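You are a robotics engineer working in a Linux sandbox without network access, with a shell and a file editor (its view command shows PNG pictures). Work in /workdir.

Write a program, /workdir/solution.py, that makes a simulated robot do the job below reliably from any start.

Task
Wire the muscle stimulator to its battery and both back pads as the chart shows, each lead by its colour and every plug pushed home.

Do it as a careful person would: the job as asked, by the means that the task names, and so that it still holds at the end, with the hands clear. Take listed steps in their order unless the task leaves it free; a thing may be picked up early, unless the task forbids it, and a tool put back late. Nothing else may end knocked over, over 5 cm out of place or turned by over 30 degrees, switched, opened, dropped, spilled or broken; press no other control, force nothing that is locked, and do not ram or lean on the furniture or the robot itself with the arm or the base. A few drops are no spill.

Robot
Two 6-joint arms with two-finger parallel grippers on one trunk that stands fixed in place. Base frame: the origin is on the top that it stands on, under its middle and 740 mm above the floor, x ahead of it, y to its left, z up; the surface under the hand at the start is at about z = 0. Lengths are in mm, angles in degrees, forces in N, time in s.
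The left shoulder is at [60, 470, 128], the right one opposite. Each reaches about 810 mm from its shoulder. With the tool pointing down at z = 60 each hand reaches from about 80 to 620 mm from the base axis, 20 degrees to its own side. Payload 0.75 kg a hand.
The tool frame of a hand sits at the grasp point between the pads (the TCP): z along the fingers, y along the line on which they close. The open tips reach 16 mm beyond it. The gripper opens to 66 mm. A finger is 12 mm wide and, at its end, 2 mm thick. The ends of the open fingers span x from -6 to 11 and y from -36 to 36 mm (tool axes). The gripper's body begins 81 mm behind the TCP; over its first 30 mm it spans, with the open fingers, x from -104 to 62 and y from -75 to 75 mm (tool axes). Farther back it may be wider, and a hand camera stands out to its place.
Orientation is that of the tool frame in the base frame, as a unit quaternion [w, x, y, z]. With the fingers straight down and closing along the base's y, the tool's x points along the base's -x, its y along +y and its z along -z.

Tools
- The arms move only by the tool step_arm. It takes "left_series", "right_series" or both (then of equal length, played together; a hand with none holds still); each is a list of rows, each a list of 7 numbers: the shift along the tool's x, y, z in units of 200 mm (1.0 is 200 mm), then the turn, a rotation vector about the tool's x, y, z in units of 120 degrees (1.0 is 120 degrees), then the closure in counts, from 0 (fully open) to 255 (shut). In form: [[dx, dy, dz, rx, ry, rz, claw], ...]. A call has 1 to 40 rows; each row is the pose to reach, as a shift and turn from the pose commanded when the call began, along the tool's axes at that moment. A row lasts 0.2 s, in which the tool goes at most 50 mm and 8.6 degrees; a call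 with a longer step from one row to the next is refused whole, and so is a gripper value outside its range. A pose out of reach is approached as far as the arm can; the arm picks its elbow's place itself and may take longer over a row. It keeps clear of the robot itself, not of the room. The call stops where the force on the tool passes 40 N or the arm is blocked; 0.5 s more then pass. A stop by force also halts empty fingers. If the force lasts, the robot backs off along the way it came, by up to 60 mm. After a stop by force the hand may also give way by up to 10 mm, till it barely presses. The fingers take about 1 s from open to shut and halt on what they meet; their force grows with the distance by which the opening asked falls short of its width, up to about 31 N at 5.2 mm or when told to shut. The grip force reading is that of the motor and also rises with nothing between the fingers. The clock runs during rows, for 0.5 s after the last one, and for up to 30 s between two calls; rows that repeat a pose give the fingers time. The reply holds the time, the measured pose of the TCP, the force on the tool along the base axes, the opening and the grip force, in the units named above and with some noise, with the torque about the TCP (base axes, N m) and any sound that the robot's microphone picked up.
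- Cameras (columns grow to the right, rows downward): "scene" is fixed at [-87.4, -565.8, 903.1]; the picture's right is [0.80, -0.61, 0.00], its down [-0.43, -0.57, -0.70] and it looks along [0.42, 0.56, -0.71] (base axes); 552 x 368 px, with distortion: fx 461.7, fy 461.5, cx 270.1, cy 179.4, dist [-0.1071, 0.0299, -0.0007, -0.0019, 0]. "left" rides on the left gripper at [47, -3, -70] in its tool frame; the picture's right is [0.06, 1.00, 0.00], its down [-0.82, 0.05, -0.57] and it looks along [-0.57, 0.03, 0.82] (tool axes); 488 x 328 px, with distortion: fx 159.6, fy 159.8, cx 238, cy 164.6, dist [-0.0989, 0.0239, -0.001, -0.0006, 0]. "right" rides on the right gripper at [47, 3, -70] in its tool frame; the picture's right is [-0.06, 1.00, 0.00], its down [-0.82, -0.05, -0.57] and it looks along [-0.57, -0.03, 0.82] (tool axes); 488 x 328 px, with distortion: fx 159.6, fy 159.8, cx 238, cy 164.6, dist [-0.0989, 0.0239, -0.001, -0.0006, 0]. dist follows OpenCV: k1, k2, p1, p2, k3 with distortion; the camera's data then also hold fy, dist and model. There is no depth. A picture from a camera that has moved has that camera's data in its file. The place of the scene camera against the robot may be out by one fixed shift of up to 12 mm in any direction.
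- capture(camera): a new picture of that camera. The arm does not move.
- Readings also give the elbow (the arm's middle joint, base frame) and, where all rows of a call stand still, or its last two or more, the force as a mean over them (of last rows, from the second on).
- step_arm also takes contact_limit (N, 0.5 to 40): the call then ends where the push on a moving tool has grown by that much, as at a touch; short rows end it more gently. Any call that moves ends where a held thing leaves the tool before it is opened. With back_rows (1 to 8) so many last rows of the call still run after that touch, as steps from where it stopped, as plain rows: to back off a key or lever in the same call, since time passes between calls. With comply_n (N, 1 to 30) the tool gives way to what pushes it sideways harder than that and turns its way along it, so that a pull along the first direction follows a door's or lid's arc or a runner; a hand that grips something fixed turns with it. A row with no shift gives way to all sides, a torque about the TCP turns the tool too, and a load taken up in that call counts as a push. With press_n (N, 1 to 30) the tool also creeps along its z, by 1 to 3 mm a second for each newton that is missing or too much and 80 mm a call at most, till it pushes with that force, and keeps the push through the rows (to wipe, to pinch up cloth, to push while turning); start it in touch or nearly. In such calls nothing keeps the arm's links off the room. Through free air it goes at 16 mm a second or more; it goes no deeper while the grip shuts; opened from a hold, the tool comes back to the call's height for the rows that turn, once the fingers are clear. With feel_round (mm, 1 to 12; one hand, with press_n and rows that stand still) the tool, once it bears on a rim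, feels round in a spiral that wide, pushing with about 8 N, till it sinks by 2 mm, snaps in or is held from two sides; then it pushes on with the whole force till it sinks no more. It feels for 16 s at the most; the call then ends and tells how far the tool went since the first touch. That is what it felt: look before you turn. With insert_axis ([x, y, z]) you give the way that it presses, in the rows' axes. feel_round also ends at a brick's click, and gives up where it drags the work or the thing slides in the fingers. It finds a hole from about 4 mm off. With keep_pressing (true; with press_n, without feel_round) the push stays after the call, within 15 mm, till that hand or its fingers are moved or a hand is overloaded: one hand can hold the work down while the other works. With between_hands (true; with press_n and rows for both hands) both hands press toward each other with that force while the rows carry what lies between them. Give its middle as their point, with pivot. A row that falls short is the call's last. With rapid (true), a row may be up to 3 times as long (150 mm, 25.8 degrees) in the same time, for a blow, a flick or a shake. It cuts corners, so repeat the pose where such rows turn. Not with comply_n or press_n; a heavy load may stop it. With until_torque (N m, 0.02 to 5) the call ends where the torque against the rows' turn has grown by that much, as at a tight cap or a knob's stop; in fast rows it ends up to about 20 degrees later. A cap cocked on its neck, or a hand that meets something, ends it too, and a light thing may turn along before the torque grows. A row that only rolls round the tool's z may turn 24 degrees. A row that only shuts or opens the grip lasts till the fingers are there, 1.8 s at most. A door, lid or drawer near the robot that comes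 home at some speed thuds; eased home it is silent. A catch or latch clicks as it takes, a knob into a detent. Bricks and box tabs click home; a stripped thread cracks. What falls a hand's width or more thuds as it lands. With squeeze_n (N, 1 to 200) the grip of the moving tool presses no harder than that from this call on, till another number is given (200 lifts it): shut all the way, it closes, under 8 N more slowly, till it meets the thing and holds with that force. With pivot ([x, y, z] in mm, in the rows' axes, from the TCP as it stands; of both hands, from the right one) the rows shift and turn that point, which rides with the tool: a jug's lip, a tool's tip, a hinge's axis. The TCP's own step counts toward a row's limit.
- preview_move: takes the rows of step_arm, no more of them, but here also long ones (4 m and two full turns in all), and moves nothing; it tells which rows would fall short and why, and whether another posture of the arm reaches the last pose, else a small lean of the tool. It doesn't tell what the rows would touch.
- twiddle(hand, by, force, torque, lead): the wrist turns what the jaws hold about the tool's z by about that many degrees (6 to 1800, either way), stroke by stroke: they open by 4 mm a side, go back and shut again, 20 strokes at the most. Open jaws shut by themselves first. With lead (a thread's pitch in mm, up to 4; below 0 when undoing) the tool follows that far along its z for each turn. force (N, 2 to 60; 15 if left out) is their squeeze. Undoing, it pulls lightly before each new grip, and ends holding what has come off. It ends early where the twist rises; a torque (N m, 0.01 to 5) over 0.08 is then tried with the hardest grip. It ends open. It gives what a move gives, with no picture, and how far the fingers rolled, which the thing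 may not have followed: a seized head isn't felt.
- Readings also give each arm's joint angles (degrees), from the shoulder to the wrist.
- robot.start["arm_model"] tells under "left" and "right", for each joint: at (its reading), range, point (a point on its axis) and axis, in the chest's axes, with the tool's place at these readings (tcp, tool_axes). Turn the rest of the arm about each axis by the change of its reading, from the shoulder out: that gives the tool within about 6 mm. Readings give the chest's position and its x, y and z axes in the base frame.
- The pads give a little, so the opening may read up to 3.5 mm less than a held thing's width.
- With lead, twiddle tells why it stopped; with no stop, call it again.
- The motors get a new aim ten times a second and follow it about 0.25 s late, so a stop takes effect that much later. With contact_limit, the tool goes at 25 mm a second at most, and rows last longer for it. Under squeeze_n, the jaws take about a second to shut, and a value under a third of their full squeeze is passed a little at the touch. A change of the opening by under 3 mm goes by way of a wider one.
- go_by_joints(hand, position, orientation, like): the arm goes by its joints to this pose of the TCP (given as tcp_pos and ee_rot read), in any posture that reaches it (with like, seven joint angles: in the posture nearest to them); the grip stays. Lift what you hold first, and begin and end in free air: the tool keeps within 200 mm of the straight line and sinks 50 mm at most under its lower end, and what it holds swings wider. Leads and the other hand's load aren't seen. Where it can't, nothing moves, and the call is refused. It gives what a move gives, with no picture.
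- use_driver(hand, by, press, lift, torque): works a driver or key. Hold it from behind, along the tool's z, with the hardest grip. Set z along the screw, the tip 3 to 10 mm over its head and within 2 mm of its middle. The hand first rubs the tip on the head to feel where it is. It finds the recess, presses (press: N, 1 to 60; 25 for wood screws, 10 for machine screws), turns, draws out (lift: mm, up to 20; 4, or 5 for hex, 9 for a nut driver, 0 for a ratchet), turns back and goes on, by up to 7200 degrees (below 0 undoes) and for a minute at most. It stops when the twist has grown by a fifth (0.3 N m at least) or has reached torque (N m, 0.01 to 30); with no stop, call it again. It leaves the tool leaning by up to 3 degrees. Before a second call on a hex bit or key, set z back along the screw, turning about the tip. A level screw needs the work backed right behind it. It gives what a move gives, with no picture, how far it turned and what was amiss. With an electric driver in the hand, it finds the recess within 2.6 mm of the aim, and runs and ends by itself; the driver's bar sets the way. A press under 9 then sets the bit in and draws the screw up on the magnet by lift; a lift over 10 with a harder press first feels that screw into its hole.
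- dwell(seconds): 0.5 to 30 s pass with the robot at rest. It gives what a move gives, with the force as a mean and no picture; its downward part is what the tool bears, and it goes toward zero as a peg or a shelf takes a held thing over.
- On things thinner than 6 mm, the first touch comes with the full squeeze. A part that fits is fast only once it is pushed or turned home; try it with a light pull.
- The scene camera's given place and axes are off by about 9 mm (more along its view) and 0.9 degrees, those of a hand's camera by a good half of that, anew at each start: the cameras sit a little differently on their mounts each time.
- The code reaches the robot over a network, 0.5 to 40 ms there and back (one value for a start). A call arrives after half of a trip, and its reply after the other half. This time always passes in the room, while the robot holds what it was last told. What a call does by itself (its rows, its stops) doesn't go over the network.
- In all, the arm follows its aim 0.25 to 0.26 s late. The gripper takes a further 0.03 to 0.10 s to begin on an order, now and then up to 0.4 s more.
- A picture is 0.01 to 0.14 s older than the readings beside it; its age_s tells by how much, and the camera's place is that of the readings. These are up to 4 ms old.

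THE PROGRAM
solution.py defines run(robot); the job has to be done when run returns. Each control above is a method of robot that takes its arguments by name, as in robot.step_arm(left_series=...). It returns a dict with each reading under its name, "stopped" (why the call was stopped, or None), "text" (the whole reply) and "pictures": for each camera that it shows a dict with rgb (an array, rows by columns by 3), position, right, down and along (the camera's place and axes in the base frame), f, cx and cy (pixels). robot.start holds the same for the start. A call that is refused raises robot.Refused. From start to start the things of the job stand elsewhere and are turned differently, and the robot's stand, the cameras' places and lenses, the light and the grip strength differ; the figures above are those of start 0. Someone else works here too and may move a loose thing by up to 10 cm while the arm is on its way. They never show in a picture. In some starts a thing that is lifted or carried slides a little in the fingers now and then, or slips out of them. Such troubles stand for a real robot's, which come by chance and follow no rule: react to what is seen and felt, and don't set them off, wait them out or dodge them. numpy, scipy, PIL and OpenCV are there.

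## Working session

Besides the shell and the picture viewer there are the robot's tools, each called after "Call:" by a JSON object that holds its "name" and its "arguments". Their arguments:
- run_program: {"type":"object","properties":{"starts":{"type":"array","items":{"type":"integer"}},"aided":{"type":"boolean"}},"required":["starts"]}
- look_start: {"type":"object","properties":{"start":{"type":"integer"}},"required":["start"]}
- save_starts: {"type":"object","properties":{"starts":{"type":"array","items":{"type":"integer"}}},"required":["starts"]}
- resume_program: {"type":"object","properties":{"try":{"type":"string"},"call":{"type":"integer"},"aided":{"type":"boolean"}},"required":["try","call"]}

Start 0 reads:
time_s: 0.0
left_tcp_pos: [343.5, 350.7, 247.5]
left_ee_rot: [-0.009, 0.001, 1.0, 0.004]
left_ft_force: [0.4, -0.1, 1.1]
left_torque: [-0.01, 0.0, 0.01]
left_gripper_width: 66.1
left_gripper_force: 0.0
left_joint angles: [22.8, -9.1, 0.0, 96.5, 0.0, 93.7, 22.7]
left_elbow: [70.9, 466.0, 434.0]
right_tcp_pos: [395.2, -468.7, 240.5]
right_ee_rot: [-0.01, 0.0, 1.0, -0.001]
right_ft_force: [0.0, -0.1, -0.4]
right_torque: [-0.01, 0.04, 0.01]
right_gripper_width: 66.1
right_gripper_force: 0.1
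right_joint angles: [0.2, -3.8, 0.0, 92.1, -0.1, 92.9, 0.2]
right_elbow: [99.1, -470.1, 430.9]
chest position: [-0.1, -0.2, 127.9]
chest axes: [[1.0, 0.0, 0.0], [0.0, 1.0, 0.0], [0.0, 0.0, 1.0]]
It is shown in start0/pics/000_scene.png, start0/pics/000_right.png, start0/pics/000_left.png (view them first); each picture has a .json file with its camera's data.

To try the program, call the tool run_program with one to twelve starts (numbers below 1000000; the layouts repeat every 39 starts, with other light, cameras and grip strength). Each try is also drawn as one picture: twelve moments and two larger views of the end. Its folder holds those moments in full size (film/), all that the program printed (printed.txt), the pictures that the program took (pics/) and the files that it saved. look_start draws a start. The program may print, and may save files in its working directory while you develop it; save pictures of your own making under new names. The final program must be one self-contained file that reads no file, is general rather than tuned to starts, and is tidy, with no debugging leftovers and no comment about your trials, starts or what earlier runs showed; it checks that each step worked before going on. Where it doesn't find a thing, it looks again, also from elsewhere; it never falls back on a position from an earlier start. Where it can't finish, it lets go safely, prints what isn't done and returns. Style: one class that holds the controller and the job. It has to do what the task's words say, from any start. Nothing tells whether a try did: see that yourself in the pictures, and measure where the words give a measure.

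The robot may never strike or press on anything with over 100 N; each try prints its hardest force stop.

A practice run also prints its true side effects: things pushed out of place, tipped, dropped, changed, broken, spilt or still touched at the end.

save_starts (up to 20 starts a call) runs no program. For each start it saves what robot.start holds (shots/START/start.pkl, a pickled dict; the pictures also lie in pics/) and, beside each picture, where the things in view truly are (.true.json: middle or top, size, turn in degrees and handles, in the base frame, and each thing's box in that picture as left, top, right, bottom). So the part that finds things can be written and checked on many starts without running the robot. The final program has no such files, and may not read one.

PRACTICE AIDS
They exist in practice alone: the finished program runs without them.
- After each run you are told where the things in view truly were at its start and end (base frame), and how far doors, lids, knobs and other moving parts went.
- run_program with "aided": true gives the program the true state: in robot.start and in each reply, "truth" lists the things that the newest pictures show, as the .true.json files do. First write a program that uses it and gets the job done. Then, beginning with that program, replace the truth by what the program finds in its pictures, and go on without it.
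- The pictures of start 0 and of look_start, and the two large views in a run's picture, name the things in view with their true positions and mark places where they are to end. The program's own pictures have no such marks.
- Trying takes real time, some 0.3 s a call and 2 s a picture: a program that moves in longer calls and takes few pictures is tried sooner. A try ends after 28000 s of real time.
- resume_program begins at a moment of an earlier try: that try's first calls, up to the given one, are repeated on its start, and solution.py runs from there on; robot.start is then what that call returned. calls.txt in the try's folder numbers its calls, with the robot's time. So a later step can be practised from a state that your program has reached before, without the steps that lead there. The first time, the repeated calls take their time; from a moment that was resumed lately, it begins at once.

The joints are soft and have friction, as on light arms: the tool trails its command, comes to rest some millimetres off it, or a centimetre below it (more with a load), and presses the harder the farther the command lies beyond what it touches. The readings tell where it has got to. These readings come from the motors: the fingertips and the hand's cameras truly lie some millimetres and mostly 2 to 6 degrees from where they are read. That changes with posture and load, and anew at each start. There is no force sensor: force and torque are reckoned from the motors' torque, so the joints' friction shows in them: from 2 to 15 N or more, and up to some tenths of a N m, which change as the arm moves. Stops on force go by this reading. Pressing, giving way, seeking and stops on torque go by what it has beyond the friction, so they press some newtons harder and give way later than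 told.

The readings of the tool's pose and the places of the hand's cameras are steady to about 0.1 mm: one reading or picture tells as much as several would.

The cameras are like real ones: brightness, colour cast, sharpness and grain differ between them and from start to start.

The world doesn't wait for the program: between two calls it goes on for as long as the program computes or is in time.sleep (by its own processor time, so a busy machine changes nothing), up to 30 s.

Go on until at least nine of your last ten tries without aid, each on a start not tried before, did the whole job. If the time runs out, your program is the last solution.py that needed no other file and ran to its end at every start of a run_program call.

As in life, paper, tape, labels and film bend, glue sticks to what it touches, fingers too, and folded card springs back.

```bash
cd /workdir && ls -laR . | head -50 && cat start0/pics/*.json && nproc && free -g && python3 -c "import cv2,scipy,numpy;print(cv2.__version__,scipy.__version__,numpy.__version__)"; pip list 2>/dev/null
```

```text
.:
total 16
drwxr-xr-x  4 agent agent 4096 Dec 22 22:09 .
drwxr-xr-x 22 root  root  4096 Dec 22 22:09 ..
drwxr-xr-x  2 agent agent 4096 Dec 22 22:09 pics
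drwxr-xr-x  3 agent agent 4096 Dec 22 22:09 start0

./pics:
total 8
drwxr-xr-x 2 agent agent 4096 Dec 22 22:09 .
drwxr-xr-x 4 agent agent 4096 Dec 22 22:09 ..

./start0:
total 12
drwxr-xr-x 3 agent agent 4096 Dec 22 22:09 .
drwxr-xr-x 4 agent agent 4096 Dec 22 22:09 ..
drwxr-xr-x 2 agent agent 4096 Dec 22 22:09 pics

./start0/pics:
total 756
drwxr-xr-x 2 agent agent   4096 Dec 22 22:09 .
drwxr-xr-x 3 agent agent   4096 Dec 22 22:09 ..
-rw-r--r-- 1 agent agent    273 Jan  1  1970 000_left.json
-rw-r--r-- 1 agent agent 217525 Jan  1  1970 000_left.png
-rw-r--r-- 1 agent agent    276 Jan  1  1970 000_right.json
-rw-r--r-- 1 agent agent 200406 Jan  1  1970 000_right.png
-rw-r--r-- 1 agent agent    275 Jan  1  1970 000_scene.json
-rw-r--r-- 1 agent agent 328281 Jan  1  1970 000_scene.png
{"position": [296.3, 347.9, 318.7], "right": [-0.0595, 0.9982, 0.0095], "down": [0.8276, 0.044, 0.5596], "along": [0.5582, 0.0412, -0.8287], "f": 159.6, "cx": 238.0, "cy": 164.6, "fy": 159.8, "dist": [-0.0989, 0.0239, -0.001, -0.0006, 0], "model": "radial", "age_s": 0.121}{"position": [349.6, -465.2, 312.4], "right": [0.0577, 0.9984, -0.0028], "down": [0.8286, -0.0464, 0.558], "along": [0.5569, -0.0345, -0.8298], "f": 159.6, "cx": 238.0, "cy": 164.6, "fy": 159.8, "dist": [-0.0989, 0.0239, -0.001, -0.0006, 0], "model": "radial", "age_s": 0.117}{"position": [-87.4, -565.8, 903.1], "right": [0.7957, -0.6057, 0.0], "down": [-0.4324, -0.5681, -0.7002], "along": [0.4241, 0.5571, -0.714], "f": 461.7, "cx": 270.1, "cy": 179.4, "fy": 461.5, "dist": [-0.1071, 0.0299, -0.0007, -0.0019, 0], "model": "radial", "age_s": 0.097}2
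               total        used        free      shared  buff/cache   available
Mem:               3           0           3           0           0           3
Swap:              0           0           0
4.12.0 1.16.1 2.3.5
```

View /workdir/start0/pics/000_scene.png

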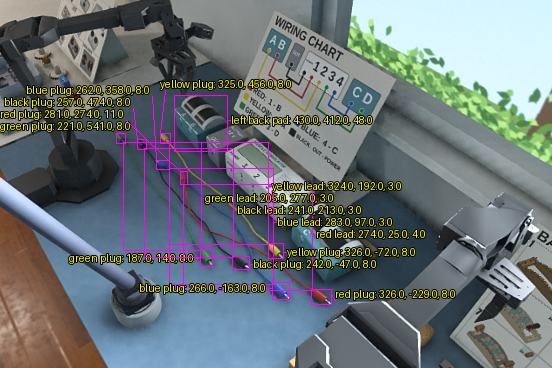

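View /workdir/start0/pics/000_right.png

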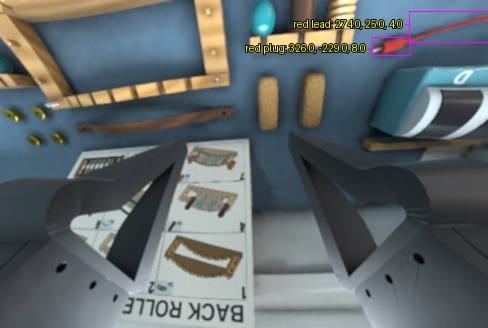

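View /workdir/start0/pics/000_left.png

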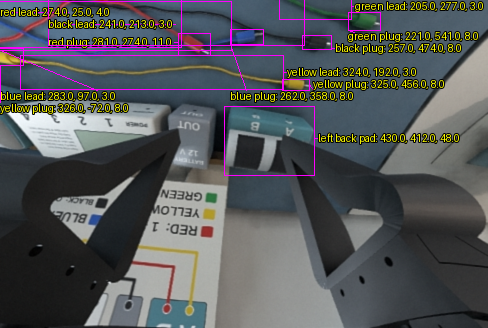

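Call:
{"name": "save_starts", "arguments": {"starts": [0,1,2,3,4,5,6,7,8,9,10,11,12,13,14,15,16,17,18,19]}}

```text
shots/0: start.pkl, pics/000_scene.true.json, pics/000_right.true.json, pics/000_left.true.json
shots/1: start.pkl, pics/000_scene.true.json, pics/000_right.true.json, pics/000_left.true.json
shots/2: start.pkl, pics/000_scene.true.json, pics/000_right.true.json, pics/000_left.true.json
shots/3: start.pkl, pics/000_scene.true.json, pics/000_right.true.json, pics/000_left.true.json
shots/4: start.pkl, pics/000_scene.true.json, pics/000_right.true.json, pics/000_left.true.json
shots/5: start.pkl, pics/000_scene.true.json, pics/000_right.true.json, pics/000_left.true.json
shots/6: start.pkl, pics/000_scene.true.json, pics/000_right.true.json, pics/000_left.true.json
shots/7: start.pkl, pics/000_scene.true.json, pics/000_right.true.json, pics/000_left.true.json
shots/8: start.pkl, pics/000_scene.true.json, pics/000_right.true.json, pics/000_left.true.json
shots/9: start.pkl, pics/000_scene.true.json, pics/000_right.true.json, pics/000_left.true.json
shots/10: start.pkl, pics/000_scene.true.json, pics/000_right.true.json, pics/000_left.true.json
shots/11: start.pkl, pics/000_scene.true.json, pics/000_right.true.json, pics/000_left.true.json
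shots/12: start.pkl, pics/000_scene.true.json, pics/000_right.true.json, pics/000_left.true.json
shots/13: start.pkl, pics/000_scene.true.json, pics/000_right.true.json, pics/000_left.true.json
shots/14: start.pkl, pics/000_scene.true.json, pics/000_right.true.json, pics/000_left.true.json
shots/15: start.pkl, pics/000_scene.true.json, pics/000_right.true.json, pics/000_left.true.json
shots/16: start.pkl, pics/000_scene.true.json, pics/000_right.true.json, pics/000_left.true.json
shots/17: start.pkl, pics/000_scene.true.json, pics/000_right.true.json, pics/000_left.true.json
shots/18: start.pkl, pics/000_scene.true.json, pics/000_right.true.json, pics/000_left.true.json
shots/19: start.pkl, pics/000_scene.true.json, pics/000_right.true.json, pics/000_left.true.json
```

```bash
cd /workdir && ls -la shots/0 shots/0/pics && cat shots/0/pics/000_scene.true.json && echo && python3 -c "
import pickle,pprint,numpy as np
s=pickle.load(open('shots/0/start.pkl','rb'))
for k,v in s.items():
    if k=='pictures':
        for c,p in v.items():
            print(c,{a:(b if a!='rgb' else (b.shape,b.dtype)) for a,b in p.items()})
    else: print(k,':',v)
"
```

```text
shots/0:
total 1552
drwxr-xr-x  3 agent agent    4096 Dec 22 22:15 .
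drwxr-xr-x 22 agent agent    4096 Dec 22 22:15 ..
drwxr-xr-x  2 agent agent    4096 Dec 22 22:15 pics
-rw-r--r--  1 agent agent 1574767 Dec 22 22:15 start.pkl

shots/0/pics:
total 752
drwxr-xr-x 2 agent agent   4096 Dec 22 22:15 .
drwxr-xr-x 3 agent agent   4096 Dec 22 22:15 ..
-rw-r--r-- 1 agent agent    273 Jan  1  1970 000_left.json
-rw-r--r-- 1 agent agent 208176 Jan  1  1970 000_left.png
-rw-r--r-- 1 agent agent   2683 Jan  1  1970 000_left.true.json
-rw-r--r-- 1 agent agent    276 Jan  1  1970 000_right.json
-rw-r--r-- 1 agent agent 207346 Jan  1  1970 000_right.png
-rw-r--r-- 1 agent agent   2414 Jan  1  1970 000_right.true.json
-rw-r--r-- 1 agent agent    275 Jan  1  1970 000_scene.json
-rw-r--r-- 1 agent agent 317614 Jan  1  1970 000_scene.png
-rw-r--r-- 1 agent agent   2823 Jan  1  1970 000_scene.true.json
{"time_s": 0.0, "things": [{"name": "green lead", "centre": [205.0, 277.0, 3.0], "corners": [[188.0, 38.0, 8.0], [188.0, 38.0, 8.0], [219.0, 517.0, 8.0], [219.0, 517.0, 8.0]], "top_z": 8.0, "box": [123, 142, 201, 250]}, {"name": "green plug", "centre": [221.0, 541.0, 8.0], "size": [16.0, 16.0, 52.0], "yaw": -3.0, "tilt": 90, "foot_top_z": [-1.0, 17.0], "box": [116, 133, 125, 143]}, {"name": "green plug", "centre": [187.0, 14.0, 8.0], "size": [16.0, 16.0, 52.0], "yaw": 175.0, "tilt": 90, "foot_top_z": [-1.0, 17.0], "box": [200, 249, 212, 266]}, {"name": "red lead", "centre": [274.0, 25.0, 4.0], "corners": [[271.0, 252.0, 11.0], [322.0, -206.0, 8.0], [322.0, -206.0, 8.0], [271.0, 252.0, 11.0]], "top_z": 11.0, "box": [183, 184, 312, 290]}, {"name": "red plug", "centre": [281.0, 274.0, 11.0], "size": [16.0, 16.0, 52.0], "yaw": 162.0, "tilt": 89, "foot_top_z": [2.0, 20.0], "box": [180, 171, 187, 184]}, {"name": "red plug", "centre": [326.0, -229.0, 8.0], "size": [16.0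, 16.0, 52.0], "yaw": 11.0, "tilt": 90, "foot_top_z": [-1.0, 17.0], "box": [311, 289, 331, 304]}, {"name": "black lead", "centre": [241.0, 213.0, 3.0], "corners": [[237.0, -26.0, 8.0], [237.0, -26.0, 8.0], [257.0, 452.0, 8.0], [257.0, 452.0, 8.0]], "top_z": 8.0, "box": [144, 148, 233, 257]}, {"name": "black plug", "centre": [257.0, 474.0, 8.0], "size": [16.0, 16.0, 48.0], "yaw": 0.0, "tilt": 90, "foot_top_z": [-1.0, 17.0], "box": [137, 139, 146, 149]}, {"name": "black plug", "centre": [242.0, -47.0, 8.0], "size": [16.0, 16.0, 48.0], "yaw": -169.0, "tilt": 90, "foot_top_z": [-1.0, 17.0], "box": [232, 256, 249, 269]}, {"name": "blue lead", "centre": [283.0, 97.0, 3.0], "corners": [[268.0, 335.0, 8.0], [264.0, -139.0, 8.0], [264.0, -139.0, 8.0], [268.0, 335.0, 8.0]], "top_z": 8.0, "box": [169, 168, 273, 284]}, {"name": "blue plug", "centre": [262.0, 358.0, 8.0], "size": [16.0, 16.0, 52.0], "yaw": -166.0, "tilt": 90, "foot_top_z": [-1.0, 17.0], "box": [156, 160, 169, 169]}, {"name": "blue plug", "centre": [266.0, -163.0, 8.0], "size": [16.0, 16.0, 52.0], "yaw": 6.0, "tilt": 90, "foot_top_z": [-1.0, 17.0], "box": [272, 282, 289, 299]}, {"name": "yellow lead", "centre": [324.0, 192.0, 3.0], "corners": [[325.0, 432.0, 8.0], [326.0, -48.0, 8.0], [326.0, -48.0, 8.0], [325.0, 432.0, 8.0]], "top_z": 8.0, "box": [169, 142, 268, 244]}, {"name": "yellow plug", "centre": [325.0, 456.0, 8.0], "size": [16.0, 16.0, 52.0], "yaw": 179.0, "tilt": 90, "foot_top_z": [-1.0, 17.0], "box": [160, 133, 170, 143]}, {"name": "yellow plug", "centre": [326.0, -72.0, 8.0], "size": [16.0, 16.0, 52.0], "yaw": 1.0, "tilt": 90, "foot_top_z": [-1.0, 17.0], "box": [268, 243, 283, 258]}, {"name": "left back pad", "centre": [430.0, 412.0, 48.0], "size": [150.0, 100.0, 96.0], "yaw": -94.0, "tilt": 0, "foot_top_z":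 [0.0, 96.0], "box": [174, 95, 227, 151]}]}
stopped : None
text : time_s: 0.0
left_tcp_pos: [343.5, 350.7, 247.5]
left_ee_rot: [-0.009, 0.001, 1.0, 0.004]
left_ft_force: [0.4, -0.1, 1.1]
left_torque: [-0.01, 0.0, 0.01]
left_gripper_width: 66.1
left_gripper_force: 0.0
left_joint angles: [22.8, -9.1, 0.0, 96.5, 0.0, 93.7, 22.7]
left_elbow: [70.9, 466.0, 434.0]
right_tcp_pos: [395.2, -468.7, 240.5]
right_ee_rot: [-0.01, 0.0, 1.0, -0.001]
right_ft_force: [0.0, -0.1, -0.4]
right_torque: [-0.01, 0.04, 0.01]
right_gripper_width: 66.1
right_gripper_force: 0.1
right_joint angles: [0.2, -3.8, 0.0, 92.1, -0.1, 92.9, 0.2]
right_elbow: [99.1, -470.1, 430.9]
chest position: [-0.1, -0.2, 127.9]
chest axes: [[1.0, 0.0, 0.0], [0.0, 1.0, 0.0], [0.0, 0.0, 1.0]]
time_s : 0.0
left_tcp_pos : [343.5, 350.7, 247.5]
left_ee_rot : [-0.009, 0.001, 1.0, 0.004]
left_ft_force : [0.4, -0.1, 1.1]
left_torque : [-0.01, 0.0, 0.01]
left_gripper_width : 66.1
left_gripper_force : 0.0
left_joint angles : [22.8, -9.1, 0.0, 96.5, 0.0, 93.7, 22.7]
left_elbow : [70.9, 466.0, 434.0]
right_tcp_pos : [395.2, -468.7, 240.5]
right_ee_rot : [-0.01, 0.0, 1.0, -0.001]
right_ft_force : [0.0, -0.1, -0.4]
right_torque : [-0.01, 0.04, 0.01]
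right_gripper_width : 66.1
right_gripper_force : 0.1
right_joint angles : [0.2, -3.8, 0.0, 92.1, -0.1, 92.9, 0.2]
right_elbow : [99.1, -470.1, 430.9]
chest position : [-0.1, -0.2, 127.9]
chest axes : [[1.0, 0.0, 0.0], [0.0, 1.0, 0.0], [0.0, 0.0, 1.0]]
scene {'position': array([ -87.4, -565.8,  903.1]), 'right': array([ 0.7957, -0.6057,  0.    ]), 'down': array([-0.4324, -0.5681, -0.7002]), 'along': array([ 0.4241,  0.5571, -0.714 ]), 'f': 461.7, 'cx': 270.1, 'cy': 179.4, 'fy': 461.5, 'dist': array([-0.1071,  0.0299, -0.0007, -0.0019,  0.    ]), 'model': 'radial', 'age_s': 0.097, 'rgb': ((368, 552, 3), dtype('uint8'))}
right {'position': array([ 349.6, -465.2,  312.4]), 'right': array([ 0.0577,  0.9984, -0.0028]), 'down': array([ 0.8286, -0.0464,  0.558 ]), 'along': array([ 0.5569, -0.0345, -0.8298]), 'f': 159.6, 'cx': 238.0, 'cy': 164.6, 'fy': 159.8, 'dist': array([-0.0989,  0.0239, -0.001 , -0.0006,  0.    ]), 'model': 'radial', 'age_s': 0.117, 'rgb': ((328, 488, 3), dtype('uint8'))}
left {'position': array([296.3, 347.9, 318.7]), 'right': array([-0.0595,  0.9982,  0.0095]), 'down': array([0.8276, 0.044 , 0.5596]), 'along': array([ 0.5582,  0.0412, -0.8287]), 'f': 159.6, 'cx': 238.0, 'cy': 164.6, 'fy': 159.8, 'dist': array([-0.0989,  0.0239, -0.001 , -0.0006,  0.    ]), 'model': 'radial', 'age_s': 0.121, 'rgb': ((328, 488, 3), dtype('uint8'))}
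arm_model : {'left': {'at': [22.84, -9.06, 0.0, 96.48, -0.02, 93.73, 22.71], 'range': [[-175.0, 175.0], [-104.0, 70.0], [0.0, 0.0], [2.0, 178.0], [-175.0, 175.0], [-105.0, 126.0], [-175.0, 175.0]], 'point': [[60.0, 470.0, -48.0], [60.0, 470.0, 0.0], [60.0, 470.0, 0.0], [70.7, 465.5, 305.7], [254.8, 388.0, 314.7], [346.9, 349.2, 319.2], [344.9, 350.0, 214.4]], 'axis': [[0.0, 0.0, -1.0], [0.3882, 0.9216, 0.0], [0.0, 0.0, 0.0], [0.3882, 0.9216, 0.0], [-0.9206, 0.3878, -0.045], [0.3882, 0.9216, 0.0004], [0.0184, -0.0082, 0.9998]], 'slides': [False, False, False, False, False, False, False], 'tcp': [343.3, 350.8, 119.5], 'tool_axes': [[-0.9998, 0.0015, 0.0176], [0.0016, 1.0, 0.0082], [-0.0176, 0.0082, -0.9998]]}, 'right': {'at': [0.25, -3.84, 0.0, 92.15, -0.08, 92.87, 0.16], 'range': [[-175.0, 175.0], [-104.0, 70.0], [0.0, 0.0], [2.0, 178.0], [-175.0, 175.0], [-105.0, 126.0], [-175.0, 175.0]], 'point': [[60.0, -470.0, -48.0], [60.0, -470.0, 0.0], [60.0, -470.0, 0.0], [99.3, -469.8, 303.4], [299.2, -469.0, 309.3], [399.2, -468.5, 312.2], [397.0, -468.7, 207.5]], 'axis': [[0.0, 0.0, 1.0], [-0.0043, 1.0, 0.0], [0.0, 0.0, 0.0], [-0.0043, 1.0, 0.0], [0.9996, 0.0043, 0.0296], [-0.0043, 1.0, -0.0014], [-0.0204, -0.0015, -0.9998]], 'slides': [False, False, False, False, False, False, False], 'tcp': [395.2, -468.8, 112.5], 'tool_axes': [[-0.9998, -0.0007, 0.0196], [-0.0008, 1.0, -0.0015], [-0.0196, -0.0015, -0.9998]]}}
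```

Call:
{"name": "save_starts", "arguments": {"starts": [20,21,22,23,24,25,26,27,28,29,30,31,32,33,34,35,36,37,38,39]}}

```text
shots/20: start.pkl, pics/000_scene.true.json, pics/000_right.true.json, pics/000_left.true.json
shots/21: start.pkl, pics/000_scene.true.json, pics/000_right.true.json, pics/000_left.true.json
shots/22: start.pkl, pics/000_scene.true.json, pics/000_right.true.json, pics/000_left.true.json
shots/23: start.pkl, pics/000_scene.true.json, pics/000_right.true.json, pics/000_left.true.json
shots/24: start.pkl, pics/000_scene.true.json, pics/000_right.true.json, pics/000_left.true.json
shots/25: start.pkl, pics/000_scene.true.json, pics/000_right.true.json, pics/000_left.true.json
shots/26: start.pkl, pics/000_scene.true.json, pics/000_right.true.json, pics/000_left.true.json
shots/27: start.pkl, pics/000_scene.true.json, pics/000_right.true.json, pics/000_left.true.json
shots/28: start.pkl, pics/000_scene.true.json, pics/000_right.true.json, pics/000_left.true.json
shots/29: start.pkl, pics/000_scene.true.json, pics/000_right.true.json, pics/000_left.true.json
shots/30: start.pkl, pics/000_scene.true.json, pics/000_right.true.json, pics/000_left.true.json
shots/31: start.pkl, pics/000_scene.true.json, pics/000_right.true.json, pics/000_left.true.json
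shots/32: start.pkl, pics/000_scene.true.json, pics/000_right.true.json, pics/000_left.true.json
shots/33: start.pkl, pics/000_scene.true.json, pics/000_right.true.json, pics/000_left.true.json
shots/34: start.pkl, pics/000_scene.true.json, pics/000_right.true.json, pics/000_left.true.json
shots/35: start.pkl, pics/000_scene.true.json, pics/000_right.true.json, pics/000_left.true.json
shots/36: start.pkl, pics/000_scene.true.json, pics/000_right.true.json, pics/000_left.true.json
shots/37: start.pkl, pics/000_scene.true.json, pics/000_right.true.json, pics/000_left.true.json
shots/38: start.pkl, pics/000_scene.true.json, pics/000_right.true.json, pics/000_left.true.json
shots/39: start.pkl, pics/000_scene.true.json, pics/000_right.true.json, pics/000_left.true.json
```

```bash
cd /workdir && mkdir -p v && python3 -c "
import cv2,numpy as np
im=cv2.imread('shots/0/pics/000_scene.png')
cv2.imwrite('v/a.png',cv2.resize(im,None,fx=3,fy=3,interpolation=cv2.INTER_CUBIC))
for k in range(4):
    ims=[cv2.imread(f'shots/{i}/pics/000_scene.png') for i in range(1+9*k,10+9*k)]
    print([i.shape for i in ims])
    ims=[cv2.resize(i,(552,368)) for i in ims]
    cv2.imwrite(f'v/m{k}.png',np.vstack([np.hstack(ims[j*3:j*3+3]) for j in range(3)]))
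"
```

```text
[(368, 552, 3), (368, 552, 3), (368, 552, 3), (368, 552, 3), (368, 552, 3), (368, 552, 3), (368, 552, 3), (368, 552, 3), (368, 552, 3)]
[(368, 552, 3), (368, 552, 3), (368, 552, 3), (368, 552, 3), (368, 552, 3), (368, 552, 3), (368, 552, 3), (368, 552, 3), (368, 552, 3)]
[(368, 552, 3), (368, 552, 3), (368, 552, 3), (368, 552, 3), (368, 552, 3), (368, 552, 3), (368, 552, 3), (368, 552, 3), (368, 552, 3)]
[(368, 552, 3), (368, 552, 3), (368, 552, 3), (368, 552, 3), (368, 552, 3), (368, 552, 3), (368, 552, 3), (368, 552, 3), (368, 552, 3)]
```

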